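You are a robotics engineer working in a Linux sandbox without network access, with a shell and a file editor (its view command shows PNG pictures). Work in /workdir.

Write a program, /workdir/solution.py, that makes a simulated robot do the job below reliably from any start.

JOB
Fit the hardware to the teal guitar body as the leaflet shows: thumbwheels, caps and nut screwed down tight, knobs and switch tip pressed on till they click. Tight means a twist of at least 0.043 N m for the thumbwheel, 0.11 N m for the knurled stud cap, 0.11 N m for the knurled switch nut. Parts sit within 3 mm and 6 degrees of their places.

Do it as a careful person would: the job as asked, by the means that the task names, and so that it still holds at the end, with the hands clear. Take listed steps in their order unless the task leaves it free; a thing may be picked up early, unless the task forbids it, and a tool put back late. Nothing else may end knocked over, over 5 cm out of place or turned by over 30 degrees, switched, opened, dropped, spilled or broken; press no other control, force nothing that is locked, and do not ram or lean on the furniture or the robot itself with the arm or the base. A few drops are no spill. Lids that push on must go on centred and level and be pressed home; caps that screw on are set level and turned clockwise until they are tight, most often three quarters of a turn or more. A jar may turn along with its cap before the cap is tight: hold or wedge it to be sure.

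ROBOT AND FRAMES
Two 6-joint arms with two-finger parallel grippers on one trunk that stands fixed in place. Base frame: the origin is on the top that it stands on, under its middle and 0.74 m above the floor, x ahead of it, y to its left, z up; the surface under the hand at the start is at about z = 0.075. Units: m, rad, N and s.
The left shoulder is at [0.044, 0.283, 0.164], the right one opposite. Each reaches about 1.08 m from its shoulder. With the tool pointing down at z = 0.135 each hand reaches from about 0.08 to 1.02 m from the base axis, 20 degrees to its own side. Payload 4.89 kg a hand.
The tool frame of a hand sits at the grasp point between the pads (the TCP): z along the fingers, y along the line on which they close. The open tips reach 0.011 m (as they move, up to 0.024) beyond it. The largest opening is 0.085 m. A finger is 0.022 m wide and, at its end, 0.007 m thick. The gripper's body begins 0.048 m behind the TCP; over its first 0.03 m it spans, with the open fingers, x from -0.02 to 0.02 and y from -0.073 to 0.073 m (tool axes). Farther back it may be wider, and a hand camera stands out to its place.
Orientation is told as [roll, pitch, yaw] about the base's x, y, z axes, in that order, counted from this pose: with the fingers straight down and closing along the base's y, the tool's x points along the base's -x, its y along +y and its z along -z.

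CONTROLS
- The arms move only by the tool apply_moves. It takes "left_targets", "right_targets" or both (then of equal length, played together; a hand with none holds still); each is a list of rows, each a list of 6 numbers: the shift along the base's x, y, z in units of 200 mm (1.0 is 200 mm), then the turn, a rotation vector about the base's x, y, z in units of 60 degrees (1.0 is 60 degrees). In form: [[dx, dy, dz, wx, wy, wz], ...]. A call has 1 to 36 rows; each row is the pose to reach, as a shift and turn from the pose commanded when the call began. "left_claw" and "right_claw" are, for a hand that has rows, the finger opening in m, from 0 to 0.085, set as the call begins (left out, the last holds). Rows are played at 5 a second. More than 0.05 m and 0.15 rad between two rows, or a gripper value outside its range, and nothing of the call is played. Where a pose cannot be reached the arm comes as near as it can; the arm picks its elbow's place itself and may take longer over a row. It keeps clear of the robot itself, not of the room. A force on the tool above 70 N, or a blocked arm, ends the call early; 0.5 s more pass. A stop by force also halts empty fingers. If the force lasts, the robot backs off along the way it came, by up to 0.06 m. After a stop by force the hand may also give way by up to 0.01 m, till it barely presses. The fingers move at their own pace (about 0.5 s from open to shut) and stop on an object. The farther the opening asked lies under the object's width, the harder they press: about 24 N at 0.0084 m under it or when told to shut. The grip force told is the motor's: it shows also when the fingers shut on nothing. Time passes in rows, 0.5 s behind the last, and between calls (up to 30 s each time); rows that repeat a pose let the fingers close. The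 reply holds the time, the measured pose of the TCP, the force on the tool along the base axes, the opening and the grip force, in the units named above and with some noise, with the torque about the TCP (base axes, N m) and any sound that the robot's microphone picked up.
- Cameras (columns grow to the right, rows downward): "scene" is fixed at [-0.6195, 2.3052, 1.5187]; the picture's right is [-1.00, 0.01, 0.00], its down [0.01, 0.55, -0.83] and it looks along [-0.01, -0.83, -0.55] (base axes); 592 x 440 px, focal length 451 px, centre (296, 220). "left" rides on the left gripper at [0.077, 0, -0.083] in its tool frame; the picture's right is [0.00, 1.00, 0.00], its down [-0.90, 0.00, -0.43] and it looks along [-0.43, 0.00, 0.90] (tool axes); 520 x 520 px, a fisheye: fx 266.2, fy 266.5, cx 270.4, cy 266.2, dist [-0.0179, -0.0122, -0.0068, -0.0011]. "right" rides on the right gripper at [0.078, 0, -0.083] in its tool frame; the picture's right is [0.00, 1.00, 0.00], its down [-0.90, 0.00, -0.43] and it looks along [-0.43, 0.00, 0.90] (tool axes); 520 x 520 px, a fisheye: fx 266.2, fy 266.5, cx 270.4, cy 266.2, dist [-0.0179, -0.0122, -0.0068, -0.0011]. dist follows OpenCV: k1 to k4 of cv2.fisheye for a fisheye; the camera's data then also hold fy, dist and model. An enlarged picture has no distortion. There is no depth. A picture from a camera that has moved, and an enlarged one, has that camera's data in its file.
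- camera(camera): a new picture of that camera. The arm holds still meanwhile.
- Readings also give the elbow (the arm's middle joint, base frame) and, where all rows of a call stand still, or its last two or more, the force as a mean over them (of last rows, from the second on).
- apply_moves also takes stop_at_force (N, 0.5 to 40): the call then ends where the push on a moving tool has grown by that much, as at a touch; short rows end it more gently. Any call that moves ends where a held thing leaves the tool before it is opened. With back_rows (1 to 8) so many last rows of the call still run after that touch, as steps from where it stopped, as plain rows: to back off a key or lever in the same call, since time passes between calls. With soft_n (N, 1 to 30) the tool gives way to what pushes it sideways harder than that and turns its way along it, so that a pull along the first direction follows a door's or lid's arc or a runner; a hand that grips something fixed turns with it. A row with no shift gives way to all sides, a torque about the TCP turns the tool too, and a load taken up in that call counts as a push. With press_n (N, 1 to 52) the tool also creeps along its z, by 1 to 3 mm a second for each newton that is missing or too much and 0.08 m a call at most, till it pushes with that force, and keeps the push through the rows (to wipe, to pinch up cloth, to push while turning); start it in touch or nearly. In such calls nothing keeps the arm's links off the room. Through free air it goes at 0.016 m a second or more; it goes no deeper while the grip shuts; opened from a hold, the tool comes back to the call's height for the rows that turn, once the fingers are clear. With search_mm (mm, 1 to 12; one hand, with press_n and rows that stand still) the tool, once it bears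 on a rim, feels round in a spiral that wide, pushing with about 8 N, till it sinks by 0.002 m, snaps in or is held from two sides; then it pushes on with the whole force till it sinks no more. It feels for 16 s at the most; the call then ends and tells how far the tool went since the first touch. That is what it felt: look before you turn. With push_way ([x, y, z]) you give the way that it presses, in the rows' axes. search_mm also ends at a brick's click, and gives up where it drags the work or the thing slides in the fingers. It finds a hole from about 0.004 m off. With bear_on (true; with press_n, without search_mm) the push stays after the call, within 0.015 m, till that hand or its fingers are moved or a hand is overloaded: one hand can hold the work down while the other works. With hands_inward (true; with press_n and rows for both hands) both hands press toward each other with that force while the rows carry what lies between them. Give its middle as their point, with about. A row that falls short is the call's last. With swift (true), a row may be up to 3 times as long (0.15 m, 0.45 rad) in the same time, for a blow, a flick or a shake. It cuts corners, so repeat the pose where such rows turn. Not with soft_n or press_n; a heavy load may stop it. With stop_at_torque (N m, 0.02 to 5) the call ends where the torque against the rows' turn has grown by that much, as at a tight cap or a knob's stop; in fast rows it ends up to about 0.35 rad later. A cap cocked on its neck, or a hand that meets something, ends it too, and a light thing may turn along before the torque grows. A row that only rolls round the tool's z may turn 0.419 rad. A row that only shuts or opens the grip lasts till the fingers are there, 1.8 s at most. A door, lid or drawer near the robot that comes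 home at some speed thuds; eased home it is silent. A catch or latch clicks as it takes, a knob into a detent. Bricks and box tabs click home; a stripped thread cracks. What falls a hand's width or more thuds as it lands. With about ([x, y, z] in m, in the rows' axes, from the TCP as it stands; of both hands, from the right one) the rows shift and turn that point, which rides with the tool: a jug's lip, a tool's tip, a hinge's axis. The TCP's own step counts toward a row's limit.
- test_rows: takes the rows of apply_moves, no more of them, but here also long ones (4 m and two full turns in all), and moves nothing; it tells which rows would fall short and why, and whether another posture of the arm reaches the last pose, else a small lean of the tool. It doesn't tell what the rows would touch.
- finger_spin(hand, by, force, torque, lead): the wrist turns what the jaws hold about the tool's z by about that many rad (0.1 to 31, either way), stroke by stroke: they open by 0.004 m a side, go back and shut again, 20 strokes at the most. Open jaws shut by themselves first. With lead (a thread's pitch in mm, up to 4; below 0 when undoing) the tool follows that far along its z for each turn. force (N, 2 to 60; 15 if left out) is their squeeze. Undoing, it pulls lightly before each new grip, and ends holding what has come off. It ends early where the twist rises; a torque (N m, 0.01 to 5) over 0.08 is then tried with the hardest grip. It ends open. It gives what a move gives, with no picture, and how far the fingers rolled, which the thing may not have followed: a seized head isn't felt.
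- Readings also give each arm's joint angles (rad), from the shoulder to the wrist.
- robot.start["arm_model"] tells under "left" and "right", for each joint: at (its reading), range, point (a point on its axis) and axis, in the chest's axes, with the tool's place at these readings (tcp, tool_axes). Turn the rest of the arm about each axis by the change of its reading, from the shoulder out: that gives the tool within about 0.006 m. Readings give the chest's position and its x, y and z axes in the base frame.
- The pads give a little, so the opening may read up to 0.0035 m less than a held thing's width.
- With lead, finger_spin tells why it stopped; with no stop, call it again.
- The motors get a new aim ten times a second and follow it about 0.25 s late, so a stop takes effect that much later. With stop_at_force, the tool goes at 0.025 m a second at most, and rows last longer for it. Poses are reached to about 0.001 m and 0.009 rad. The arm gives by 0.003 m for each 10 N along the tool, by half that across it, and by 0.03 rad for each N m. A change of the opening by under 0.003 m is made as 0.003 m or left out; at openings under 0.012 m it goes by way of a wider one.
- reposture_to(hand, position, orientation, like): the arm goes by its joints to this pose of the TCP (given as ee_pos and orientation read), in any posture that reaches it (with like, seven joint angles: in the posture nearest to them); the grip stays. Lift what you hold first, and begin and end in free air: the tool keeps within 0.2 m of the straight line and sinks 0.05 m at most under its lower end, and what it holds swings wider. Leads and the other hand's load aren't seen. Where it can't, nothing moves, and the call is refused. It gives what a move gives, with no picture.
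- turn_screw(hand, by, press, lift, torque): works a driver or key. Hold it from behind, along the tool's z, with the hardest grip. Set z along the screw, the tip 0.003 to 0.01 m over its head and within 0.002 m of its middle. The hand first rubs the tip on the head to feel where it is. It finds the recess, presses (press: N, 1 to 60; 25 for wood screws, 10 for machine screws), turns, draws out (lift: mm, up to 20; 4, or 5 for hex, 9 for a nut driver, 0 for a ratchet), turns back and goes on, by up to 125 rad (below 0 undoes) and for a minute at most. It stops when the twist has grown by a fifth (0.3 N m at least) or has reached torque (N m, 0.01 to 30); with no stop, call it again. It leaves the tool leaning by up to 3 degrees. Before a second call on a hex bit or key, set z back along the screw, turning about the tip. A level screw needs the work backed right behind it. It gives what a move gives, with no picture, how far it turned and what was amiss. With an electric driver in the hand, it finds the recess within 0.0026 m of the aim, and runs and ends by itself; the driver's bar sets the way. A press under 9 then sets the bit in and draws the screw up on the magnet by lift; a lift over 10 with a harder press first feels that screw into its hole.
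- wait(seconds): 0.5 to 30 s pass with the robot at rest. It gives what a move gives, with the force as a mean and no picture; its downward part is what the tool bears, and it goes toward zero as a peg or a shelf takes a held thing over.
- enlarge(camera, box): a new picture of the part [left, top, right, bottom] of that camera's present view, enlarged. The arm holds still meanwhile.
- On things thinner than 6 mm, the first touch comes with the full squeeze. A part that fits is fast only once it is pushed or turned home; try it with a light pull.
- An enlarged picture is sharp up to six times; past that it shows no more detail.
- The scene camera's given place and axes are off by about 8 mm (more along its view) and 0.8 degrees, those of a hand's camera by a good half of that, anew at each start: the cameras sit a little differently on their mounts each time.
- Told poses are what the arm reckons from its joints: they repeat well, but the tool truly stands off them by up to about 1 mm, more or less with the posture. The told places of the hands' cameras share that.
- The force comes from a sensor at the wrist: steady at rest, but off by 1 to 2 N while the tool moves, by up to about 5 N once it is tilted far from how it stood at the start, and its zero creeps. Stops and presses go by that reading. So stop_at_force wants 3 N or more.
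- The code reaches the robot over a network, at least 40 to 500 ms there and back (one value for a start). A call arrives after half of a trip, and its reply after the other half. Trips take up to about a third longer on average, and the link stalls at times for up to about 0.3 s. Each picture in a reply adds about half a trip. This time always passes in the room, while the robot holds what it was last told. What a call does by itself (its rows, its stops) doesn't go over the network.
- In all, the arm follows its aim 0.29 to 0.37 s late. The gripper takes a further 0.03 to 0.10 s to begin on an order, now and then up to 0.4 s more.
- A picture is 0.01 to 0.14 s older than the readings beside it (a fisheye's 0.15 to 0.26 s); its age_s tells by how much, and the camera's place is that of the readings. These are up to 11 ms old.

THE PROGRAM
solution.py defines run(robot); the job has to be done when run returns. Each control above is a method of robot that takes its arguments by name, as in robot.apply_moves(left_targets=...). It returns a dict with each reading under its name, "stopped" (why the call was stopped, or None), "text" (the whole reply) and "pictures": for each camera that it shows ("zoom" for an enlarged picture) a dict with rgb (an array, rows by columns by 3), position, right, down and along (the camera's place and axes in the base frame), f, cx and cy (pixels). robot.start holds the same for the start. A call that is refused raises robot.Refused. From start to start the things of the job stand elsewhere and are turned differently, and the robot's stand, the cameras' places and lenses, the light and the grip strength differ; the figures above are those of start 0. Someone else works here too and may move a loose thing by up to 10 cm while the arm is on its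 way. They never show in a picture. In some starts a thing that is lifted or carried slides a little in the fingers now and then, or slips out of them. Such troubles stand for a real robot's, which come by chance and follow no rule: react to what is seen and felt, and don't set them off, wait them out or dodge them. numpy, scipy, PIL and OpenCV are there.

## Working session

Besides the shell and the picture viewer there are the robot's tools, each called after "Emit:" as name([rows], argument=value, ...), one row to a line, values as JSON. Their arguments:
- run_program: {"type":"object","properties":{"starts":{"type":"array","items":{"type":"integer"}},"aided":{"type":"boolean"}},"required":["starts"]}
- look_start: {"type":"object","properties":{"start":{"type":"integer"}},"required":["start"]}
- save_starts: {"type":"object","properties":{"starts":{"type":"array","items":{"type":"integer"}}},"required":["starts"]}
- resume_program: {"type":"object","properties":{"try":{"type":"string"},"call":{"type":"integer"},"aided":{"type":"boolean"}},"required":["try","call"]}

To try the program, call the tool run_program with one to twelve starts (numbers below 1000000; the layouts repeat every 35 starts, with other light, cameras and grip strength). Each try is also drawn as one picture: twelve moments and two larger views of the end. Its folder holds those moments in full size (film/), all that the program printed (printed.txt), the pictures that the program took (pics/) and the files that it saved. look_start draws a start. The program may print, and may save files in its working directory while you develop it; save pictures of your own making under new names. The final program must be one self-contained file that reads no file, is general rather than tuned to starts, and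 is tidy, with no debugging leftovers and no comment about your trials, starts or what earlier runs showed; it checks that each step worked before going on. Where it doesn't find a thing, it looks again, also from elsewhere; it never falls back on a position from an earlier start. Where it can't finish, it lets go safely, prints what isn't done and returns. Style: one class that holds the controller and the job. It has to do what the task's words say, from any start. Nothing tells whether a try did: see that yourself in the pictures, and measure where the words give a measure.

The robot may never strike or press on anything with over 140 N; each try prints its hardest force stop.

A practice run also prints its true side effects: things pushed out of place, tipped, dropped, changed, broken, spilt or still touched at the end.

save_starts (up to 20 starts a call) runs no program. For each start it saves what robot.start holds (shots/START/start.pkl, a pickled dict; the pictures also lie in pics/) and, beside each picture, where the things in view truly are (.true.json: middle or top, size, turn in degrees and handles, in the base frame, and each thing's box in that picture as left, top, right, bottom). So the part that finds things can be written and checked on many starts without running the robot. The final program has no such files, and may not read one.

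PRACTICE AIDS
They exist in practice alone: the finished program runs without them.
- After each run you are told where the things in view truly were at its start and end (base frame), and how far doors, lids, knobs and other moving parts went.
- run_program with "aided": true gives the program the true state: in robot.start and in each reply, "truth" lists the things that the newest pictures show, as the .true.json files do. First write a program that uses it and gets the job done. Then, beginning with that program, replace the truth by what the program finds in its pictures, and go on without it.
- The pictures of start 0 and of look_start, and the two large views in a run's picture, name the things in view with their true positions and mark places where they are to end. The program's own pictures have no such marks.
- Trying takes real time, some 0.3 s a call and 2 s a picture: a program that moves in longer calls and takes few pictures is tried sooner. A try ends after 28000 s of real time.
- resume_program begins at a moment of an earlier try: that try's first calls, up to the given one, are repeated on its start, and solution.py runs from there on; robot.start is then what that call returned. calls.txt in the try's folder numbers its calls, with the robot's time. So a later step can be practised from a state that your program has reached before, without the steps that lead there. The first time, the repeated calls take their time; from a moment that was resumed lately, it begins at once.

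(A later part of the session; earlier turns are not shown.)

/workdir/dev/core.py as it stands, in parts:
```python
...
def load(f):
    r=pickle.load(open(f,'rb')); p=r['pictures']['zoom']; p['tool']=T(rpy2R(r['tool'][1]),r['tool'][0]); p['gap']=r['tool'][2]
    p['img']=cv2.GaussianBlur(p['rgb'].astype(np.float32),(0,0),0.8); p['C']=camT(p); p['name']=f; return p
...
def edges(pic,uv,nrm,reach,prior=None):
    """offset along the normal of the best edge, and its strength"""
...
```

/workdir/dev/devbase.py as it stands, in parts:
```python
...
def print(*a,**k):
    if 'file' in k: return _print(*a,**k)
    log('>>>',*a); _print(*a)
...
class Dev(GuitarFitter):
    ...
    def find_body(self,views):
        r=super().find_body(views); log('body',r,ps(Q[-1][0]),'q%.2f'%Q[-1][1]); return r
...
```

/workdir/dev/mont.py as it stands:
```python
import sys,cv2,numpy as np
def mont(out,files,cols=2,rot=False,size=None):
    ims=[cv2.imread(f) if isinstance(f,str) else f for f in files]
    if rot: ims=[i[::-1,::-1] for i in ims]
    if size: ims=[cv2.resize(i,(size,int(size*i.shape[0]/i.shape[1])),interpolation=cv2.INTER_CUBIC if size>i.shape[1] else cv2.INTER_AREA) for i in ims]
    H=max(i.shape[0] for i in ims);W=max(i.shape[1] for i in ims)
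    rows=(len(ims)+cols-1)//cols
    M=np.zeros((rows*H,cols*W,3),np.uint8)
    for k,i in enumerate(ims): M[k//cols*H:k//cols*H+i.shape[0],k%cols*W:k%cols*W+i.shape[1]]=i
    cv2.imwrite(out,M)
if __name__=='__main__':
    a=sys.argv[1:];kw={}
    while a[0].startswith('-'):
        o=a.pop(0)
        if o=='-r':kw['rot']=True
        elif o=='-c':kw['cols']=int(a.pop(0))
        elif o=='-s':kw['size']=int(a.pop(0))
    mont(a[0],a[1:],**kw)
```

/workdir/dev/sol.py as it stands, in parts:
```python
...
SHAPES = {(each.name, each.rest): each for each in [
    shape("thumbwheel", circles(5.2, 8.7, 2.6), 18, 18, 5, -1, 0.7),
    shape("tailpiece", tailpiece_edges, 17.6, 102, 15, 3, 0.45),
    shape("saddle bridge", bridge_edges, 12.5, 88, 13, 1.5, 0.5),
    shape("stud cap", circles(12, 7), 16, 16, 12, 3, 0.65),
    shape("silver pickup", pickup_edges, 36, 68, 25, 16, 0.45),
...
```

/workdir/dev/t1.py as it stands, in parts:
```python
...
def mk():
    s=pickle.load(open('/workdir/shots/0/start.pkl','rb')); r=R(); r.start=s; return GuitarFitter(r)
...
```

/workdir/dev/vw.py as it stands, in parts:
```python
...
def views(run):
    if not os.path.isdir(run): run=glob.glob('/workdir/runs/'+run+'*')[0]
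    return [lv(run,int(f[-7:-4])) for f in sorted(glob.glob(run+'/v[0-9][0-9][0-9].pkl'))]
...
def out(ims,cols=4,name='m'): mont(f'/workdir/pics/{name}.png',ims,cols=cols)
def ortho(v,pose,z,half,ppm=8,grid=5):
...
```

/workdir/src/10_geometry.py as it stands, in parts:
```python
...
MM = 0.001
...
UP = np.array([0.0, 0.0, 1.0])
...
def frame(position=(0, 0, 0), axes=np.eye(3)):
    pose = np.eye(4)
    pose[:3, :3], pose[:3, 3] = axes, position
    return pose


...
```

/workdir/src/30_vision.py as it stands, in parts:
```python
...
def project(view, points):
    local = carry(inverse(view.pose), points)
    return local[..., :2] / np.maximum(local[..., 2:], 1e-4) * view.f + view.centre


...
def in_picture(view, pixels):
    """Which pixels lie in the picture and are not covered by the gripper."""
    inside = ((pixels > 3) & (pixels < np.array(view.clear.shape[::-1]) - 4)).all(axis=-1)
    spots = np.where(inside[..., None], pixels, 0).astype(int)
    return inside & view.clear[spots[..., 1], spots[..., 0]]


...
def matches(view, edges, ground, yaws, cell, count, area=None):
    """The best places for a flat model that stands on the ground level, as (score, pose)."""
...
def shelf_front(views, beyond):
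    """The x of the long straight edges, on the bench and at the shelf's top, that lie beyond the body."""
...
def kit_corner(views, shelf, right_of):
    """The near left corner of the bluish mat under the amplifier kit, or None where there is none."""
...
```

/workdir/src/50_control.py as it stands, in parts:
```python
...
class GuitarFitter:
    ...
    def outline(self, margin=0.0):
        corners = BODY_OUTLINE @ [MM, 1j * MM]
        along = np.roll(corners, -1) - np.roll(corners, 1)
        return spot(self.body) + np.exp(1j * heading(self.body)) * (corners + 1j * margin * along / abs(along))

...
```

```bash
cd /workdir && cat src/50_control.py src/60_find.py
```

```text
# ------------------------------------------------------------------------------------- robot

STATIONS = {"left": (0.64, 0.39, 0.14), "right": (-0.36, -0.11)}
TILTS = (0.0, 0.15, 0.3, 0.45, 0.6, -0.15, -0.3)
TUMBLES_INTO = {"flipped": "lying", "lying": "upright"}
RELEASE = 0.007
TRIES = 12


class Trouble(Exception):
    """A step did not go as it should."""


class GuitarFitter:
    """The robot's controller and the job."""

    def __init__(self, robot):
        self.robot = robot
        self.state = robot.start
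        self.lens = {hand: robot.start["pictures"][hand] for hand in HANDS}
        self.base = {hand: complex(*robot.start["arm_model"][hand]["point"][0][:2]) for hand in HANDS}
        self.aim = {hand: self.tool(hand) for hand in HANDS}
        self.mount = {hand: self.told_mount(hand) for hand in HANDS}
        self.body = self.shelf = self.kit = self.board = self.load = self.working = None
        self.loose, self.mistaken = [], []
        self.steps = leaflet()
        self.setbacks, self.clicked = 0, False
        self.chance = np.random.default_rng(0)

    # ------------------------------------------------------------------------------ readings

    def tool(self, hand):
        axes = Rotation.from_euler("xyz", self.state[hand + "_orientation"]).as_matrix() @ DOWN
        return frame(self.state[hand + "_ee_pos"], axes)

    def height(self, hand):
        return self.state[hand + "_ee_pos"][2]

    def gap(self, hand):
        return self.state[hand + "_finger_gap"]

    def stance(self, hand):
        """The commanded stance, its yaw counted on through half turns as the wrist counts it."""
        aim, joints = self.aim[hand], self.state[hand + "_joint angles"]
        yaw, rough = np.arctan2(-aim[0, 1], aim[1, 1]), SIDE[hand] * (joints[6] - joints[0])
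        return np.r_[aim[:3, 3], rough + wrap(yaw - rough), np.arctan2(aim[:3, 2] @ forward(yaw), -aim[2, 2])]

    def told_mount(self, hand):
        lens = self.lens[hand]
        axes = Rotation.from_matrix(np.column_stack([lens["right"], lens["down"], lens["along"]]))
        return inverse(self.tool(hand)) @ frame(lens["position"], axes.as_matrix())

    # -------------------------------------------------------------------------------- motion

    def rows(self, hand, stances):
        """Stances as the rows of a call: shifts and turns from the commanded pose."""
        origin, rows, last = self.aim[hand], [], np.zeros(3)
        for stance in stances:
            short = Rotation.from_matrix(tool_axes(*stance[3:]) @ origin[:3, :3].T).as_rotvec()
            long = short * (1 - 2 * np.pi / (np.linalg.norm(short) + 1e-9))
            last = short if np.linalg.norm(short - last) < np.linalg.norm(long - last) else long
            rows.append(np.r_[(stance[:3] - origin[:3, 3]) / 0.2, last / (np.pi / 3)].tolist())
        return rows

    def play(self, hand, stances, claw=None, **options):
        """One call of rows. Keeps track of the commanded pose, of clicks and of the load."""
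        if claw is not None:
            options[hand + "_claw"] = float(np.clip(claw, 0, FULL_OPEN))
        self.state = self.robot.apply_moves(**{hand + "_targets": self.rows(hand, stances)}, **options)
        self.clicked |= any(line.startswith("heard") and ("snap" in line or "click" in line)
                            for line in self.state["text"].split("\n"))
        aim, tool = pose_of(stances[-1]), self.tool(hand)
        if "stop_at_force" in options and self.state["stopped"]:
            aim[2, 3] = tool[2, 3]
        astray = np.linalg.norm(tool[:3, 3] - aim[:3, 3]) > 4 * MM or np.abs(tool - aim)[:3, :3].max() > 0.05
        self.aim[hand] = tool if astray or "press_n" in options else aim
        if self.load and self.load.hand == hand and self.gap(hand) < self.load.gap - 3 * MM:
            self.lose_load()

    def follow(self, hand, waypoints, claw=None, step=0.04):
        """Moves through free air along straight lines."""
        corners = [self.stance(hand), *waypoints]
        stances = [each for start, end in zip(corners, corners[1:]) if np.abs(end - start).max() > 1e-4
                   for each in between(start, end, step)] + corners[-1:] * 2
        for first in range(0, len(stances), 22):
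            chunk = stances[first:first + 22]
            self.play(hand, chunk + chunk[-1:], claw if first == 0 else None)
            if self.state["stopped"] or np.linalg.norm(self.tool(hand)[:3, 3] - chunk[-1][:3]) > 6 * MM:
                raise Trouble(f"the {hand} arm did not get where it was sent")

    def grip(self, hand, claw):
        self.follow(hand, [], claw)

    def feel(self, hand, goal, force, step=MM):
        """Moves straight up or down to a stance, or until the push has grown by force."""
        start = self.stance(hand)
        stances = between(start, goal, max(step, abs(goal[2] - start[2]) / 32))
        self.play(hand, stances + stances[-1:] * 2, stop_at_force=force)

    def rise(self, hand, by):
        self.follow(hand, [self.stance(hand) + RAISE * by], step=0.012)

    def spin(self, hand, turns, step):
        """Turns what is between the fingers along its thread. Tells whether it came to be tight."""
        self.state = self.robot.finger_spin(hand=hand, by=float(2 * np.pi * turns), torque=step.twist,
                                            lead=float(np.sign(turns) * step.pitch / MM))
        self.aim[hand] = self.tool(hand)
        return "rose to the torque asked for" in self.state["text"]

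    # ------------------------------------------------------------------------------ planning

    def obstacles(self, but=None):
        """Everything known to stand on the bench, as prisms, but for one thing or step."""
        solids = [cylinder(65, 230) + (base.real, base.imag, 0) for base in self.base.values()]
        if self.body is None:
            return [prism(solid) for solid in solids]
        solids.append(box((self.shelf, 2), (-2, 2), (SHELF_TOP,)))
        solids += [box((self.shelf + 0.01 + depth, 2), (-2, 2), (SHELF_TOP + 1.4 * (depth + 0.025),))
                   for depth in np.arange(0, 0.2, 0.025)]
        if self.kit is not None:
            solids.append(box((self.kit[0] + 0.015, 2), (-2, self.kit[1] - 0.015), (KIT_TOP,)))
        if self.board is not None:
            solids.append(carry(self.board, BOARD))
            solids += [cylinder(6, PEG_TOP / MM) + peg for peg in carry(self.board, PEGS)
                       if but not in self.loose or abs(spot(but.pose) - complex(*peg[:2])) > 0.01]
        solids += [carry(self.body @ at(*place), cylinder(4, 22)) for place in POSTS + STUDS + SHAFTS + [SWITCH]]
        solids += [carry(self.site(step, step.final), step.shape.hull) for step in self.steps
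                   if step.on and step is not but]
        solids += [carry(thing.pose, thing.shape.hull) for thing in self.loose if thing is not but]
        return [prism(solid) for solid in solids] + [(self.outline(5 * MM), BODY_TOP)]

    def site(self, step, foot=0.0):
        return self.body @ step.site @ frame(UP * foot)

    def outline(self, margin=0.0):
        corners = BODY_OUTLINE @ [MM, 1j * MM]
        along = np.roll(corners, -1) - np.roll(corners, 1)
        return spot(self.body) + np.exp(1j * heading(self.body)) * (corners + 1j * margin * along / abs(along))

    def easy_yaw(self, hand, where):
        """The heading of the arm's plane with its wrist over a spot: the yaw that leaves the wrist unturned."""
        way = where - self.base[hand]
        return np.angle(way) + SIDE[hand] * np.arcsin(0.133 / max(abs(way), 0.14))

    def balls(self, hand, stance, gap, loaded):
        """The hand and wrist in a stance, with the load if asked, as points with radii."""
        pose = pose_of(stance)
        points = gripper_points(round(gap, 3))
        if loaded and self.load and self.load.hand == hand:
            hull = carry(self.load.held, self.load.shape.hull)
            points = np.vstack([points, hull, *((hull + np.roll(hull, k, axis=0)) / 2 for k in (1, 2))])
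        joints = carry(pose, [(0, 0, -0.12), (0, 0, -0.18), (0, 0, -0.242)])
        across = np.cross(forward(self.easy_yaw(hand, complex(*joints[-1, :2]))), UP)
        inward = np.cross(across, pose[:3, 2])
        knee = joints[-1] + 0.1 * inward / np.linalg.norm(inward)
        joints = np.vstack([joints, knee, knee + SIDE[hand] * 0.127 * across])
        return np.block([[carry(pose, points) + 2 * MM * UP, np.zeros((len(points), 1))],
                         [joints, np.array([[0.04], [0.042], [0.05], [0.05], [0.055]])]])

    def room(self, hand, stances, gap, prisms, loaded=False):
        """For each stance, the room between the hand and the obstacles, and between the wrist and the bench."""
        balls = np.array([self.balls(hand, stance, gap, loaded) for stance in stances])
        return np.minimum(clearance(prisms, balls), (balls[:, -5:, 2] - balls[:, -5:, 3]).min(axis=1))

    def strain(self, hand, stance):
        """How awkward a stance is for the arm."""
        wrist = complex(*carry(pose_of(stance), (0, 0, -0.242))[:2])
        twist, reach = abs(stance[3] - self.easy_yaw(hand, wrist)), abs(wrist - self.base[hand])
        return 0.1 * twist + 10 * max(twist - 2.85, 0) + 8 * max(0.22 - reach, 0) + 8 * max(reach - 0.8, 0)

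    def in_reach(self, hand, stances):
        corners = [self.stance(hand), *stances]
        rows = [start + (end - start) * (k + 1) / count for start, end in zip(corners, corners[1:])
                for count in [int(np.abs(end - start)[3:].max()) + 1] for k in range(count)]
        try:
            answer = self.robot.test_rows(**{hand + "_targets": self.rows(hand, rows)})
        except self.robot.Refused:
            return False
        return "every row is in reach" in answer["text"]

    def ways(self, hand, goal, prisms):
        """Clear ways to a stance: the direct one, then one that turns the hand over the open bench."""
        start = self.stance(hand)
        if np.abs(goal - start)[:2].max() < 6 * MM and np.abs(goal - start)[3:].max() < 0.1:
            yield [np.r_[goal[:2], max(goal[2], start[2]), goal[3:]], goal]
            return
        far = 0.45 if self.shelf is None else self.shelf - 0.17
        right = -1 if self.kit is None else self.kit[1] + 0.14
        detour = [np.r_[min(max(end[0], 0.33), far), max(end[1], right), end[2:]] for end in (start, goal)]
        for stops in ([start, goal], [start, *detour, goal]):
            for level in (0.115, 0.15, 0.2, 0.26):
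                legs = [np.r_[stop[:2], max(stop[2], level), stop[3:]] for stop in stops]
                path = legs[:1] + [each for a, b in zip(legs, legs[1:]) for each in between(a, b, 0.015)]
                room = self.room(hand, path, self.gap(hand), prisms, loaded=True)
                if room.min() >= max(min(0.012, room[0], room[-1]), 4 * MM):
                    yield legs + [goal]
                    break

    def go(self, hand, options, but=None):
        """Goes to the first stance of the best option whose stances are all clear and in reach.

        An option has stances, the gap of the fingers in them, and a cost. Returns it, or None.
        After setbacks the choice is varied, so that things are seen and taken in another way.
        """
        if self.working not in (hand, None):
            self.park(self.working)
        prisms, ranked = self.obstacles(but), []
        for option in options:
            strain = max(self.strain(hand, stance) for stance in option.stances)
            room = self.room(hand, option.stances, option.gap, prisms).min() if strain < 1.2 else 0
            if room > 2.5 * MM:
                whim = 0.08 * min(self.setbacks, 4) * self.chance.random()
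                ranked.append((option.cost + strain - 35 * min(room, 0.01) + whim, option))
        for _, option in sorted(ranked, key=lambda entry: entry[0])[:50]:
            for way in self.ways(hand, option.stances[0], self.obstacles()):
                if self.in_reach(hand, way + option.stances[1:]):
                    self.working = hand
                    self.follow(hand, way[:-1])
                    self.follow(hand, way[-1:], None if self.load and self.load.hand == hand else option.gap)
                    return option
        return None

    def go_to(self, hand, stance):
        return self.go(hand, [Record(stances=[np.array(stance, float)], gap=FULL_OPEN, cost=0)])

    def parking(self, hand):
        middle = 0 if self.body is None else self.body[1, 3]
        return np.array([0.42, SIDE[hand] * max(0.42, SIDE[hand] * middle + 0.45), 0.29, 0, 0])

    def park(self, hand):
        if not self.go_to(hand, self.parking(hand)):
            raise Trouble(f"there is no way to move the {hand} arm aside")
        self.working = None

    def yaws(self, hand, where, first=None, period=None):
        """The yaws within the wrist's range that differ from first by whole periods."""
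        easy = self.easy_yaw(hand, where)
        first, period = easy if first is None else first, period or np.pi / 10
        return easy + wrap(first - easy + np.arange(0, 2 * np.pi - 1e-6, period))

    # ------------------------------------------------------------------------------ pictures

    def enlarge(self, hand, window):
        picture = self.robot.enlarge(camera=hand, box=[int(round(edge)) for edge in window])["pictures"]["zoom"]
        image, tool = cv2.GaussianBlur(picture["rgb"].astype(np.float32), (0, 0), 0.8), self.tool(hand)
        view = Record(image=image, f=picture["f"], centre=np.array([picture["cx"], picture["cy"]]),
                      pose=tool @ self.mount[hand], tool=tool, clear=np.ones(image.shape[:2], bool))
        for block in gripper_blocks(self.gap(hand)):
            cover(view, carry(tool, block))
        return view

    def look(self, hand, points, margin):
        """An enlarged picture that shows these points and margin metres around them."""
        lens = self.lens[hand]
        local = carry(inverse(self.tool(hand) @ self.mount[hand]), np.atleast_2d(points))
        off_axis = np.linalg.norm(local[:, :2], axis=1, keepdims=True) + 1e-9
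        angle = np.arctan2(off_axis, local[:, 2:])
        angle = angle * np.polyval([*lens["dist"][::-1], 1], angle ** 2)
        pixels = local[:, :2] / off_axis * angle * lens["f"] + [lens["cx"], lens["cy"]]
        border = margin * lens["f"] / np.linalg.norm(local, axis=1, keepdims=True)
        low, high = (pixels - border).min(axis=0), (pixels + border).max(axis=0)
        half = np.clip((high - low).max() / 2, 42, 170)
        middle = np.clip((low + high) / 2, half + 30, 490 - half)
        return self.enlarge(hand, [*(middle - half), *(middle + half)])

    def calibrate(self, hand):
        """Finds the camera's true mount from the edges of the open fingers. Returns how well they fit."""
        fingers = [finger_edges(side) for side in (-1, 1)]
        both = joined(*(lambda eye, edges=edges: edges for edges in fingers))
        wide = self.enlarge(hand, (130, 270, 410, 430))
        wide.clear[:] = True
        poses = [shifted_onto_edges(wide, both, frame(wide.pose[:3, 2] * depth * MM) @ wide.tool, 0.01)
                 for depth in range(-18, 19, 2)]
        pose, _ = best_fit([wide], both, poses, (3, 3, 3, 0.015, 0.015, 0.015), (1.8, 1.3, 0.9, 0.7, 0.45))
        self.mount[hand] = inverse(pose) @ wide.pose
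        close = [self.look(hand, carry(wide.tool, edges[:, :3]), 4 * MM) for edges in fingers]
        for view in close:
            view.clear[:] = True
        pose, quality = refine(close, both, wide.tool, (2, 2, 2, 0.015, 0.015, 0.015), (0.6, 0.4, 0.3, 0.25, 0.25))
        self.mount[hand] = inverse(pose) @ close[0].pose
        return quality

    # ------------------------------------------------------------------------ finding things

    def get_ready(self):
        """Draws both hands back from the shelf, and calibrates their cameras."""
        for hand in reversed(HANDS):
            back = self.stance(hand)
            back[0] = min(back[0], 0.42)
            self.follow(hand, [back, self.parking(hand)], FULL_OPEN)
        for hand in HANDS:
            told, tried = self.mount[hand], []
            for y in STATIONS[hand] * 2:
                self.go_to(hand, [0.46 - 0.04 * len(tried), y, 0.29, 0, 0])
                self.mount[hand] = told
                tried.append((self.calibrate(hand), self.mount[hand]))
                if tried[-1][0] > 0.88:
                    break
            self.mount[hand] = max(tried, key=lambda entry: entry[0])[1]

    def scan(self, hand, y):
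        """Two views that show a strip of the bench from the shelf to the robot."""
        extra, views = 0 if self.shelf is None else max(self.shelf - 0.63, 0), []
        stops = [(0.46 + extra, 0.0, 0.34 + extra, 0.68 + extra), (0.43, 0.445, 0.07, 0.42)]
        for x, tilt, near, far in sorted(stops, key=lambda stop: abs(stop[1] - self.stance(hand)[4])):
            if self.go_to(hand, [x, y, 0.29, 0, tilt]):
                views.append(self.look(hand, [(near, y, 0), (far, y, 0)], 5 * MM))
        return views

    def survey(self, shift=0.0):
        """Looks over the whole bench."""
        views = [view for hand in HANDS for y in STATIONS[hand] for view in self.scan(hand, y + shift)]
        first = self.body is None
        if not self.find_body(views) and first:
            return
        if first:
            self.shelf = shelf_front(views, self.outline().real.max() - 0.01)
            self.kit = kit_corner(views, self.shelf, self.outline().imag.min() - 0.02)
        self.take_stock(views, thorough=not first)

    def find_body(self, views):
        outline = np.vstack([polygon(BODY_OUTLINE, -2, 5), copies(cavity_edges, CAVITIES)(UP)])
        found = [match for view in views
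                 for match in matches(view, outline, BODY_TOP, np.radians(np.arange(0, 360, 3)), 3 * MM, 1)]
        poses = [pose for _, pose in sorted(found, key=lambda match: -match[0])[:2]]
        if not poses:
            return False
        pose, quality = best_fit(views, self.body_edges(), poses + [self.body] * (self.body is not None),
                                 (4, 4, 0.3, 0.002, 0.002, 0.03), (5, 4, 2.5, 1.8, 1.2))
        if quality > 0.55:
            self.body = flat(*pose[:2, 3], BODY_TOP, heading(pose))
        return quality > 0.55

    def body_edges(self):
        """The model of the body as it looks now: its bare fixtures, and the parts that are on it."""
        fitted = [step for step in self.steps if step.on]
        bare = [placed(model, at(*place)) for model, places in FIXTURES for place in places
                if all(abs(spot(step.site) - complex(*place) * MM) > 0.01 for step in fitted)]
        return joined(*bare, *(placed(step.shape.edges, step.site @ frame(UP * step.final)) for step in fitted))

    def ground_under(self, where):
        if outside(self.outline(), where) == 0:
            return BODY_TOP
        on_board = self.board is not None and outside(prism(carry(self.board, BOARD))[0], where) == 0
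        return BOARD_TOP if on_board else 0.0

    def may_lie_there(self, thing):
        """Whether a match stands on the ground of its place, within the bench, and is no part of the body."""
        where, level = spot(thing.pose), thing.pose[2, 3]
        if level == PEG_SEAT:
            return self.board is not None and abs(carry(self.board, PEGS)[:, :2] @ [1, 1j] - where).min() < 6 * MM
        in_kit = self.kit is not None and where.real > self.kit[0] + 0.02 and where.imag < self.kit[1] - 0.02
        on_site = any(abs(spot(self.site(step)) - where) < 0.012 for step in self.steps
                      if step.on or step.shape.round and thing.shape.length < 0.02)
        return (level == self.ground_under(where) and where.real < self.shelf and not in_kit and not on_site
                and abs(where.imag - self.body[1, 3]) < 0.62 and all(abs(where - b) > 0.08 for b in self.base.values()))

    def take_stock(self, views, thorough):
        """Notes the peg board and the loose parts that these views show.

        A thorough search also covers parts that have fallen over, or lie on the board or the body.
        """
        boards = [match for view in views for match in
                  matches(view, rectangle(0, 0, 5, 120, 120, 4), 0, np.radians(np.arange(0, 90, 3)), 1.5 * MM, 1)]
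        score, board = max(boards, key=lambda match: match[0], default=(0, None))
        self.board = board if score > 0.72 else self.board
        wanted = Counter(step.name for step in self.steps if not step.on)
        wanted.subtract([self.load.shape.name] if self.load else [])
        things = [thing for thing in self.loose if not any(
            in_picture(view, project(view, carry(thing.pose, thing.shape.hull))).all() for view in views)]
        for shape in (shape for shape in SHAPES.values() if wanted[shape.name] > 0):
            usual_rest = "lying" if shape.name == "switch tip" else "upright"
            usual = [PEG_SEAT if shape.name in ON_PEGS else 0.0] * (shape.rest == usual_rest)
            for level in {*usual, 0.0, BOARD_TOP, BODY_TOP} if thorough else usual:
                for thing in (thing for view in views for thing in candidates(view, shape, level)):
                    thing.score -= 0.05 * (level not in usual) + 0.12 * sum(
                        name == shape.name and abs(where - spot(thing.pose)) < 0.01 for name, where in self.mistaken)
                    things += [thing] * bool(self.may_lie_there(thing))
        self.loose = distinct(things, wanted)

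    def look_around(self, hand, where):
        """Looks over the strip of the bench where something has moved or fallen."""
        views = self.scan(hand, where.imag)
        if abs(where.imag - self.body[1, 3]) < 0.1:
            self.find_body(views)
        self.take_stock(views, thorough=True)

    def find(self, name):
        """A loose part of this name, looked for again from other places if none is known."""
        for shift in (0.0, 0.12, -0.1, None):
            things = [thing for thing in self.loose if thing.shape.name == name]
            if things:
                return max(things, key=lambda thing: (thing.pose[2, 3] >= BODY_TOP, thing.score))
            if shift is not None:
                self.survey(shift + self.chance.uniform(-0.02, 0.02))
        raise LookupError(f"no {name} is to be seen")

    def sight(self, hand, thing):
        """Measures a loose thing from close by. Tells whether it is still there."""
        view = self.look(hand, carry(thing.pose, thing.shape.hull), 0.012)
        reach = np.linalg.norm(thing.shape.hull[:, :2], axis=1).max() + 0.012
        area, fits = (thing.pose[:2, 3] - reach, thing.pose[:2, 3] + reach), []
        for shape in (shape for shape in SHAPES.values() if shape.name == thing.shape.name):
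            for found in candidates(view, shape, thing.pose[2, 3], area, 1):
                poses = [found.pose] + [found.pose @ flat(0, 0, 0, np.pi)] * (shape.rest == "lying")
                fits.append((*best_fit([view], shape.edges, poses, level_slack(shape, 2)), shape))
        pose, quality, shape = max(fits, key=lambda fit: fit[1], default=(None, 0, None))
        if quality > 0.5:
            thing.shape, thing.pose = shape, flat(*pose[:2, 3], thing.pose[2, 3], heading(pose))
        return quality > 0.5

    def locate(self, hand, step):
        """Measures a step's site from close by, past the load, and sets the body's pose by it."""
        expected = self.site(step)
        points = carry(expected, step.marks[0](UP + forward(0))[:, :3])
        view = self.look(hand, points, 8 * MM)
        cover(view, carry(view.tool @ self.load.held, self.load.shape.hull))
        poses = [expected, slid_onto_edges(view, step.marks[0], expected, 4 * MM)]
        pose, quality = best_fit([view], step.marks[0], poses, level_slack(step.shape, 1.5))
        for marks in step.marks[1:]:
            pose, _ = refine([view], marks, pose, level_slack(step.shape, 0.5), (0.8, 0.6, 0.45, 0.45))
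        if quality < 0.5 or abs(spot(pose) - spot(expected)) > 5 * MM:
            self.look_around(hand, spot(self.body))
            raise Trouble(f"the site of the {step.name} is not where it was")
        self.body = flat(*pose[:2, 3], BODY_TOP, heading(pose)) @ inverse(step.site)

    def measure_load(self, lean):
        """The load's pose in the hand, free to lean about the closing line by so much, and how well it fits."""
        load = self.load
        expected = self.tool(load.hand) @ load.held
        view = self.look(load.hand, carry(expected, load.shape.hull), 5 * MM)
        slack = level_slack(load.shape, 1.5)
        slack[3 + np.abs(load.held[1, :2]).argmax()] = lean
        poses = [expected, slid_onto_edges(view, load.shape.edges, expected, 4 * MM)]
        pose, quality = best_fit([view], load.shape.edges, poses, slack)
        return inverse(view.tool) @ pose, quality

    def slide(self):
        """How far the load has moved in the fingers since it was taken."""
        held, quality = self.measure_load(1e-3 if self.load.shape.round else 0.05)
        moved = np.linalg.norm(carry(held, self.load.shape.hull) - carry(self.load.held, self.load.shape.hull), axis=1)
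        return moved.max() if quality > 0.55 * self.load.quality else np.inf

    def inspect(self, hand, step):
        """The height of a step's part over the body's face, as seen. Gives the step up if it is not on its site."""
        shape = step.shape
        view = self.look(hand, carry(self.site(step, step.rest), shape.hull), 8 * MM)
        slack = level_slack(shape, 0.3)
        slack[2] = 2
        poses = [self.site(step, foot) for foot in np.arange(step.final, step.top + 2 * MM, 2 * MM)]
        pose, quality = best_fit([view], shape.edges, poses, slack)
        if quality < 0.5 or abs(spot(pose) - spot(self.site(step))) > 2 * MM:
            step.on = False
            self.look_around(hand, spot(self.site(step)))
            raise Trouble(f"the {step.name} is not on its site")
        return pose[2, 3] - BODY_TOP
```

```bash
cd /workdir && cat src/70_job.py; cat dev/vw.py; cat dev/t1.py
```

```text
    # ------------------------------------------------------------------- taking and setting down

    def grasps(self, hand, thing):
        """The ways to take a thing. One that has fallen over is taken steeply, to be tumbled, where there is room."""
        shape, where = thing.shape, spot(thing.pose)
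        across = heading(thing.pose) + np.pi / 2
        sides = [(yaw, shape.width, 0.0) for yaw in self.yaws(hand, where, *() if shape.round else (across, np.pi))]
        if 0.03 < shape.length < 0.075 and not shape.round:
            sides += [(yaw, shape.length, 0.2) for yaw in self.yaws(hand, where, across + np.pi / 2, np.pi)]
        options = []
        for yaw, span, cost in sides:
            foot_first = shape.rest == "flipped" or shape.rest == "lying" and abs(wrap(yaw - across)) < 0.1
            for tilt in TILTS + (TUMBLE_TILT,) * bool(foot_first):
                for shift in (0.0, -0.022, 0.022) if shape.length > 0.08 else (0.0,):
                    low = grasp(thing, yaw, tilt, span, shift)
                    price = cost + 15 * abs(shift) + (-1 if tilt == TUMBLE_TILT else max(0.8 * tilt, -1.3 * tilt))
                    options += [Record(stances=[low + RAISE * 0.06, low], gap=span + spare, span=span, shift=shift,
                                       cost=price + 25 * (0.012 - spare)) for spare in (0.012, RELEASE)]
        return options

    def take(self, thing):
        """Takes a loose thing with whichever hand can, after a close look."""
        near = "left" if thing.pose[1, 3] > self.body[1, 3] / 2 else "right"
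        for hand in (near, OTHER[near]):
            for _ in range(3):
                option = self.go(hand, self.grasps(hand, thing), but=thing)
                if not option:
                    break
                shape, before = thing.shape, thing.pose
                if not self.sight(hand, thing):
                    self.mistaken.append((shape.name, spot(before)))
                    self.loose.remove(thing)
                    self.look_around(hand, spot(before))
                    raise Trouble(f"the {shape.name} is not where it was seen")
                turned = wrap(heading(thing.pose) - heading(before), 2 * np.pi if shape.rest == "lying" else np.pi)
                if thing.shape is shape and abs(spot(thing.pose) - spot(before)) < 3 * MM and (
                        shape.round or abs(turned) < 0.15):
                    yaw, tilt = option.stances[-1][3:]
                    return self.close_on(hand, thing, yaw + (0 if shape.round else turned), tilt, option)
        raise Trouble(f"there is no way to take the {thing.shape.name}")

    def close_on(self, hand, thing, yaw, tilt, option):
        shape = thing.shape
        low = grasp(thing, yaw, tilt, option.span, option.shift)
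        self.follow(hand, [low + RAISE * (shape.height - shape.grip + 4 * MM)])
        self.feel(hand, low, 5, 2 * MM)
        reached = self.height(hand) < low[2] + 2 * MM
        if reached:
            self.grip(hand, 0)
        self.loose.remove(thing)
        if not reached or not -3.5 * MM < self.gap(hand) - option.span < 1.5 * MM:
            self.grip(hand, option.gap)
            self.rise(hand, 0.05)
            self.look_around(hand, spot(thing.pose))
            raise Trouble(f"the fingers did not get round the {shape.name}")
        pose = flat(*thing.pose[:3, 3], yaw - np.pi / 2) if shape.round else thing.pose
        self.load = Record(hand=hand, shape=shape, held=inverse(self.tool(hand)) @ pose, span=option.span,
                           gap=self.gap(hand), tilt=self.state[hand + "_orientation"][1], tumbling=tilt == TUMBLE_TILT)
        self.load.held, self.load.quality = self.measure_load(1e-3)
        self.feel(hand, low + RAISE * 0.016, 14, 4 * MM)
        if self.state["stopped"]:
            self.let_go()
            raise Trouble(f"the {shape.name} does not come free")

    def lose_load(self):
        """Notes that the load has left the fingers, and looks for it."""
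        load, self.load = self.load, None
        where = spot(self.tool(load.hand))
        self.rise(load.hand, 0.02)
        self.look_around(load.hand, where)
        raise Trouble(f"the {load.shape.name} slipped out of the fingers")

    def setting(self, where, level, floor, yaw, tilt):
        """The stance with the load's middle over a spot and its foot on a level, the finger tips above floor."""
        hull = carry(frame(axes=tool_axes(yaw, tilt)) @ self.load.held, self.load.shape.hull)
        tips = tip_reach(self.load.span) * np.cos(tilt) + PAD_WIDTH / 2 * abs(np.sin(tilt))
        x, y, _ = hull.mean(axis=0)
        return np.array([where.real - x, where.imag - y, max(level - hull[:, 2].min(), floor + tips + 0.5 * MM), yaw, tilt])

    def let_go(self):
        load, self.load = self.load, None
        self.grip(load.hand, load.span + RELEASE)
        self.rise(load.hand, 0.04)

    def free_spots(self, hand):
        """Spots on the bench with room for the load, the nearest and roomiest first."""
        x, y = np.mgrid[0.2:self.shelf:0.03, -0.42:0.43:0.03].reshape(2, -1)
        spots = x + 1j * (y + self.body[1, 3])
        radius = np.linalg.norm(self.load.shape.hull[:, :2], axis=1).max()
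        room = clearance(self.obstacles(), np.array([[(s.real, s.imag, 0, radius)] for s in spots]), 0.08)
        reach = abs(spots - self.base[hand])
        cost = abs(spots - spot(self.tool(hand))) - 3 * room
        return [spots[k] for k in cost.argsort() if room[k] > 0.015 and 0.28 < reach[k] < 0.62]

    def put_down(self):
        """Sets the load on a free spot of the bench, tumbled by a quarter turn if it was taken for that."""
        load, options = self.load, []
        hand, tilt = load.hand, load.tilt - np.pi / 2 * load.tumbling
        shape = SHAPES[load.shape.name, TUMBLES_INTO[load.shape.rest]] if load.tumbling else load.shape
        for rank, where in enumerate(self.free_spots(hand)[:20]):
            for yaw in self.yaws(hand, where, period=np.pi / 6):
                low = self.setting(where, 0, 0, yaw, tilt)
                thing = Record(shape=shape, pose=flat(where.real, where.imag, 0, heading(pose_of(low) @ load.held)), score=1)
                option = Record(stances=[low + RAISE * 0.03, low], gap=load.span + RELEASE, cost=0.01 * rank, thing=thing)
                if shape.rest != "upright":
                    foot_first, = self.yaws(hand, where, heading(thing.pose) + np.pi / 2, 2 * np.pi)
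                    steep = grasp(thing, foot_first, TUMBLE_TILT, shape.width, 0)
                    option.stances += [low + RAISE * 0.1, steep + RAISE * 0.06, steep]
                options.append(option)
        option = self.go(hand, options)
        if not option:
            raise Trouble(f"there is no room to put the {shape.name} down")
        self.follow(hand, [option.stances[1] + RAISE * 0.012])
        self.feel(hand, option.stances[1] - RAISE * 2 * MM, 3.5)
        self.loose.append(option.thing)
        self.let_go()

    def fetch(self, name):
        """Ends with an upright part of this name in a hand."""
        thing = self.find(name)
        for _ in range(6):
            self.take(thing)
            if self.load.shape.rest == "upright":
                return
            self.put_down()
            thing = self.loose[-1]
        raise Trouble(f"the {name} does not stay upright")

    # ------------------------------------------------------------------------------- fitting

    def onto_site(self, step, yaw):
        """The stance that has the load resting on a step's site, turned as near to yaw as its shape allows."""
        if not step.shape.round:
            yaw += wrap(heading(self.body) - heading(frame(axes=tool_axes(yaw, self.load.tilt)) @ self.load.held), np.pi)
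        return self.setting(spot(self.site(step)), BODY_TOP + step.rest, BODY_TOP + step.floor, yaw, self.load.tilt)

    def seat(self, step):
        """Sets the load on a step's site and lets go of it."""
        load, options = self.load, []
        hand, where = load.hand, spot(self.site(step))
        ahead = step.shape.width if load.span > step.shape.width else step.shape.length
        for yaw in self.yaws(hand, where, *() if step.shape.round else (self.onto_site(step, 0)[3], np.pi)):
            low = self.onto_site(step, yaw)
            aside = low + RAISE * (0.045 - step.rest)
            aside[:3] -= forward(yaw) * (0.02 + ahead * (0.8 + 0.35 * load.tilt))
            options.append(Record(stances=[aside, np.r_[low[:2], aside[2:]], low], gap=load.span + RELEASE, cost=0))
        option = self.go(hand, options)
        if not option or self.slide() > 0.8 * MM:
            self.put_down()
            raise Trouble(f"the {step.name} has to be taken anew")
        self.locate(hand, step)
        low = self.onto_site(step, option.stances[-1][3])
        over = low + RAISE * (step.top - step.rest + 4 * MM)
        self.follow(hand, [np.r_[low[:2], option.stances[0][2], low[3:]], over])
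        self.clicked = False
        self.feel(hand, low - RAISE * 2 * MM, 4)
        if self.height(hand) > low[2] + 1.5 * MM:
            self.play(hand, [self.stance(hand)] * 3, press_n=7, search_mm=3, push_way=[0, 0, -1])
        if self.height(hand) > low[2] + 1.5 * MM or self.slide() > 2 * MM:
            self.follow(hand, [np.r_[self.stance(hand)[:2], over[2:]]], step=4 * MM)
            raise Trouble(f"the {step.name} does not go onto its site")
        step.on = True
        self.let_go()

    def stand_over(self, hand, step):
        """Holds a hand upright and open over a step's part. Returns its stance with the tips on the body's face."""
        where, options, gap = spot(self.site(step)), [], step.shape.width + RELEASE
        for yaw in self.yaws(hand, where, *() if step.shape.round else (heading(self.body) + np.pi / 2, np.pi)):
            face = np.array([where.real, where.imag, BODY_TOP + tip_reach(step.shape.width), yaw, 0])
            options.append(Record(stances=[face + RAISE * 0.045, face + RAISE * max(step.floor + MM, step.final + MM)],
                                  gap=gap, cost=0.1 * abs(yaw - self.stance(hand)[3]), face=face))
        option = self.go(hand, options, but=step)
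        if not option:
            raise Trouble(f"there is no way to the {step.name}")
        return option.face

    def screw_down(self, hand, step, face):
        """Screws a part down, a few turns at a time, until it is tight at the foot of its thread."""
        foot = self.inspect(hand, step)
        for _ in range(8):
            turns = np.clip((foot - step.final) / step.pitch + 0.5, 1, 3)
            tips = max(foot + 0.5 * MM, step.floor + MM + turns * step.pitch)
            self.follow(hand, [face + RAISE * (foot + step.shape.height + 3 * MM)], step.shape.width + RELEASE + MM)
            self.feel(hand, face + RAISE * tips, 5, 2 * MM)
            tight = not self.state["stopped"] and self.spin(hand, turns, step)
            self.grip(hand, step.shape.width + RELEASE + MM)
            foot = self.inspect(hand, step)
            if tight and foot > step.final + 2 * MM:
                self.spin(hand, -0.7, step)
                self.grip(hand, step.shape.width + RELEASE + MM)
            elif tight and self.spin(hand, 0.1, step):
                return
        raise Trouble(f"the {step.name} does not screw down")

    def press_home(self, hand, step, face):
        """Presses on a part with the shut finger tips until it clicks."""
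        self.inspect(hand, step)
        over = face + RAISE * (step.rest + step.shape.height + 4 * MM)
        for force in (26, 38):
            self.follow(hand, [over + RAISE * 0.01], 0)
            self.follow(hand, [over])
            self.feel(hand, over - RAISE * (0.008 + 0.4 * MM * force), force, 0.7 * MM)
            foot = self.height(hand) - tip_reach(0) - BODY_TOP - step.shape.height
            if self.clicked or self.state["stopped"] and foot < step.final + 0.5 * MM:
                return
        raise Trouble(f"the {step.name} does not click home")

    def make_fast(self, step):
        """Screws or presses a part home if it needs that, and checks that it sits in its place."""
        hand = self.working or "right"
        face = self.stand_over(hand, step)
        if step.pitch:
            self.screw_down(hand, step, face)
        elif step.final < step.rest:
            self.press_home(hand, step, face)
        self.follow(hand, [np.r_[face[:2], face[2] + 0.045, self.stance(hand)[3], 0]], step=0.012)
        self.grip(hand, step.shape.width + 0.012)
        foot = self.inspect(hand, step)
        if foot > step.final + 2.5 * MM:
            step.on = False
            self.loose.append(Record(shape=step.shape, pose=self.site(step, foot), score=1))
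            raise Trouble(f"the {step.name} sits too high")

    # ----------------------------------------------------------------------------------- job

    def carry_out(self, step):
        """Fits one part, going on from wherever a setback has left it."""
        for self.setbacks in range(TRIES):
            try:
                if not step.on:
                    if self.load and (self.load.shape is not step.shape or self.setbacks % 3 == 2):
                        self.put_down()
                    if not self.load:
                        self.fetch(step.name)
                    self.seat(step)
                self.make_fast(step)
                step.done = True
                return
            except Trouble as trouble:
                print(f"Trying again: {trouble}.")
        raise Trouble(f"the {step.name} could not be fitted")

    def withdraw(self):
        """Puts down what is held and takes the hands clear."""
        self.setbacks = 0
        for action in (lambda: self.load and self.put_down(), lambda: self.working and self.park(self.working)):
            try:
                action()
            except (Trouble, self.robot.Refused) as trouble:
                print(f"While withdrawing: {trouble}.")

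    def run(self):
        try:
            self.get_ready()
            for shift in (0.0, 0.12, -0.1):
                if self.body is None:
                    self.survey(shift)
            if self.body is None:
                raise LookupError("the guitar body is not to be seen")
            for step in self.steps:
                self.carry_out(step)
        except (Trouble, LookupError, self.robot.Refused) as trouble:
            print(f"Stopping: {trouble}.")
        self.withdraw()
        left = [step.name for step in self.steps if not step.done]
        print("Not done: " + ", ".join(left) + "." if left else "All parts are fitted.")


def run(robot):
    GuitarFitter(robot).run()
import sys,glob,pickle,os; sys.path.insert(0,'/workdir/dev')
from sol import *
from mont import mont
np.set_printoptions(precision=2,suppress=True,linewidth=200)
def last(k=1): return sorted(glob.glob('/workdir/runs/*'))[-k]
def lv(run,n):
    if not os.path.isdir(run): run=glob.glob('/workdir/runs/'+run+'*')[0]
    d=pickle.load(open(f'{run}/v{n:03d}.pkl','rb')); d['image']=d['image'].astype(np.float32)
    d['clear']=np.unpackbits(d['clear'])[:520*520].reshape(520,520).astype(bool); return Record(**d)
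def views(run):
    if not os.path.isdir(run): run=glob.glob('/workdir/runs/'+run+'*')[0]
    return [lv(run,int(f[-7:-4])) for f in sorted(glob.glob(run+'/v[0-9][0-9][0-9].pkl'))]
def show(v,items=(),size=520,text=None,flip=True):
    k=size/520; im=cv2.resize(v.image[:,:,::-1].astype(np.uint8),(size,size),interpolation=cv2.INTER_CUBIC if k>1 else cv2.INTER_AREA)
    for it in items:
        pose,model=it[:2]; col=it[2] if len(it)>2 else (0,0,255)
        e=model(carry(inverse(pose),v.pose[:3,3])) if callable(model) else model
        for u in project(v,carry(pose,e[:,:3])):
            if np.abs(u).max()<2000: cv2.circle(im,tuple(int(round(((a+.5)*k-.5)*16)) for a in u),18,col,-1,cv2.LINE_AA,4)
    im=(im[::-1,::-1] if flip else im).copy()
    cv2.putText(im,text if text is not None else f'{getattr(v,"n","")} {getattr(v,"tag","")}',(4,16),0,0.5,(0,255,255),1,cv2.LINE_AA)
    return im
def out(ims,cols=4,name='m'): mont(f'/workdir/pics/{name}.png',ims,cols=cols)
def ortho(v,pose,z,half,ppm=8,grid=5):
    n=int(2*half*ppm); a=(np.arange(n)-(n-1)/2)/ppm
    X,Y=np.meshgrid(a,-a); P=np.stack([X,Y,np.full_like(X,z)],-1)*MM
    im=sample(v.image,project(v,carry(pose,P)))[:,:,::-1].astype(np.uint8).copy()
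    if grid:
        for g in np.arange(-(half//grid)*grid,half+1,grid):
            for h in np.arange(-(half//grid)*grid,half+1,grid):
                cv2.circle(im,(int(round(g*ppm+(n-1)/2)),int(round(h*ppm+(n-1)/2))),2 if g==0 or h==0 else 1,(0,0,255),-1)
    return im
def mosaic(V,z=0,ppm=.6,x=(0.02,.72),y=(-.56,.82)):
    xs=np.arange(x[1],x[0],-MM/ppm); ys=np.arange(y[1],y[0],-MM/ppm); Y,X=np.meshgrid(ys,xs); P=np.stack([X,Y,np.full_like(X,z)],-1)
    im=np.zeros(X.shape+(3,),np.float32); best=np.full(X.shape,1e9)
    for v in V:
        px=project(v,P); d=np.where(in_picture(v,px),np.hypot(X-v.pose[0,3],Y-v.pose[1,3]),1e9); m=d<best
        im[m]=sample(v.image,px)[m]; best=np.minimum(best,d)
    return im[:,:,::-1].astype(np.uint8).copy(),(lambda p:(int((y[1]-p[1])*1000*ppm),int((x[1]-p[0])*1000*ppm)))
from vw import *
import time
class R: pass
def mk():
    s=pickle.load(open('/workdir/shots/0/start.pkl','rb')); r=R(); r.start=s; return GuitarFitter(r)
if __name__=='__main__':
  for s in (1,2,3,4,5,6,7,8,9,11,14,16):
    run=f'/workdir/runs/012_start{s}'; V=views(run)[6:]; T=pickle.load(open(run+'/all.pkl','rb'))
    g=mk(); t0=time.time(); ok=g.find_body(V)
    if not ok: print(s,'no body'); continue
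    g.shelf=shelf_front(V,g.outline().real.max()-.01); g.kit=kit_corner(V,g.shelf,g.outline().imag.min()-.02); g.take_stock(V,False)
    o=[]
    for t in g.loose:
        m=[u for u in T if abs(complex(*u['centre'][:2])-spot(t.pose))<.005 and all(w in u['name'] for w in t.shape.name.split())]
        o.append('%s%s%.2f'%(''.join(w[0] for w in t.shape.name.split()),'' if m else '!',t.score))
    print(s,(g.body[:2,3]*1000).round(),'shelf %.3f'%(g.shelf-g.body[0,3]),'kit',(g.kit-g.body[:2,3]).round(3) if g.kit is not None else None,len(g.loose),' '.join(o),'%.0fs'%(time.time()-t0))
```

```bash
cd /workdir/dev && cat > t2.py <<'E'
from t1 import *
ims=[]
for s in (2,11,9):
    run=f'/workdir/runs/012_start{s}'; V=views(run)[6:]; T=pickle.load(open(run+'/all.pkl','rb'))
    g=mk(); g.find_body(V); g.shelf=shelf_front(V,g.outline().real.max()-.01); g.kit=kit_corner(V,g.shelf,g.outline().imag.min()-.02)
    sh=SHAPES['stud cap','upright']
    for u in T:
        if 'cap' in u['name']:
            c=np.array(u['centre']); print(s,u['name'],c)
            for v in V:
                px=project(v,c[None])
                if in_picture(v,px).all():
                    m=matches(v,sh.edges(UP),0,[0],.7*MM,4)
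                    print('   v',v.n,[(round(float(a),2),(p[:2,3]*1000).round().tolist()) for a,p in m])
                    ims.append(cv2.putText(ortho(v,frame((c[0],c[1],0)),12,25,6,0),f'{s} v{v.n}',(4,16),0,.5,(0,255,255)))
out(ims,5)
E
python3 t2.py
```

```text
2 knurled stud cap [ 0.24 -0.18  0.01]
   v 14 [(0.98, [350.0, -282.0]), (0.96, [258.0, -410.0]), (0.95, [242.0, -178.0]), (0.59, [96.0, -374.0])]
   v 15 [(0.97, [349.0, -286.0]), (0.96, [242.0, -178.0]), (0.57, [223.0, 45.0]), (0.56, [171.0, -115.0])]
2 knurled stud cap [ 0.43 -0.32  0.01]
   v 13 [(0.97, [349.0, -282.0]), (0.96, [426.0, -320.0]), (0.95, [515.0, -223.0]), (0.93, [505.0, -282.0])]
11 knurled stud cap [0.12 0.09 0.01]
   v 8 [(0.91, [115.0, 85.0]), (0.9, [358.0, 168.0]), (0.82, [293.0, 233.0]), (0.79, [269.0, 181.0])]
11 knurled stud cap [ 0.14 -0.27  0.01]
   v 14 [(0.98, [319.0, -186.0]), (0.97, [273.0, -183.0]), (0.96, [311.0, -234.0]), (0.59, [143.0, -269.0])]
   v 15 [(0.97, [319.0, -189.0]), (0.97, [113.0, -124.0]), (0.95, [273.0, -187.0]), (0.95, [312.0, -237.0])]
9 knurled stud cap [ 0.38 -0.27  0.01]
   v 13 [(0.96, [376.0, -266.0]), (0.93, [507.0, -281.0]), (0.92, [517.0, -341.0]), (0.6, [569.0, -271.0])]
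   v 14 [(0.98, [168.0, -310.0]), (0.97, [261.0, -348.0]), (0.96, [376.0, -266.0]), (0.94, [108.0, -213.0])]
   v 15 [(0.96, [376.0, -267.0]), (0.96, [162.0, -132.0]), (0.95, [109.0, -217.0]), (0.67, [160.0, -256.0])]
   v 16 [(0.71, [508.0, -286.0]), (0.64, [427.0, -189.0]), (0.57, [566.0, -278.0]), (0.52, [543.0, -88.0])]
9 knurled stud cap [ 0.16 -0.26  0.01]
   v 14 [(0.98, [168.0, -310.0]), (0.97, [261.0, -348.0]), (0.96, [376.0, -266.0]), (0.94, [108.0, -213.0])]
   v 15 [(0.96, [376.0, -267.0]), (0.96, [162.0, -132.0]), (0.95, [109.0, -217.0]), (0.67, [160.0, -256.0])]
```

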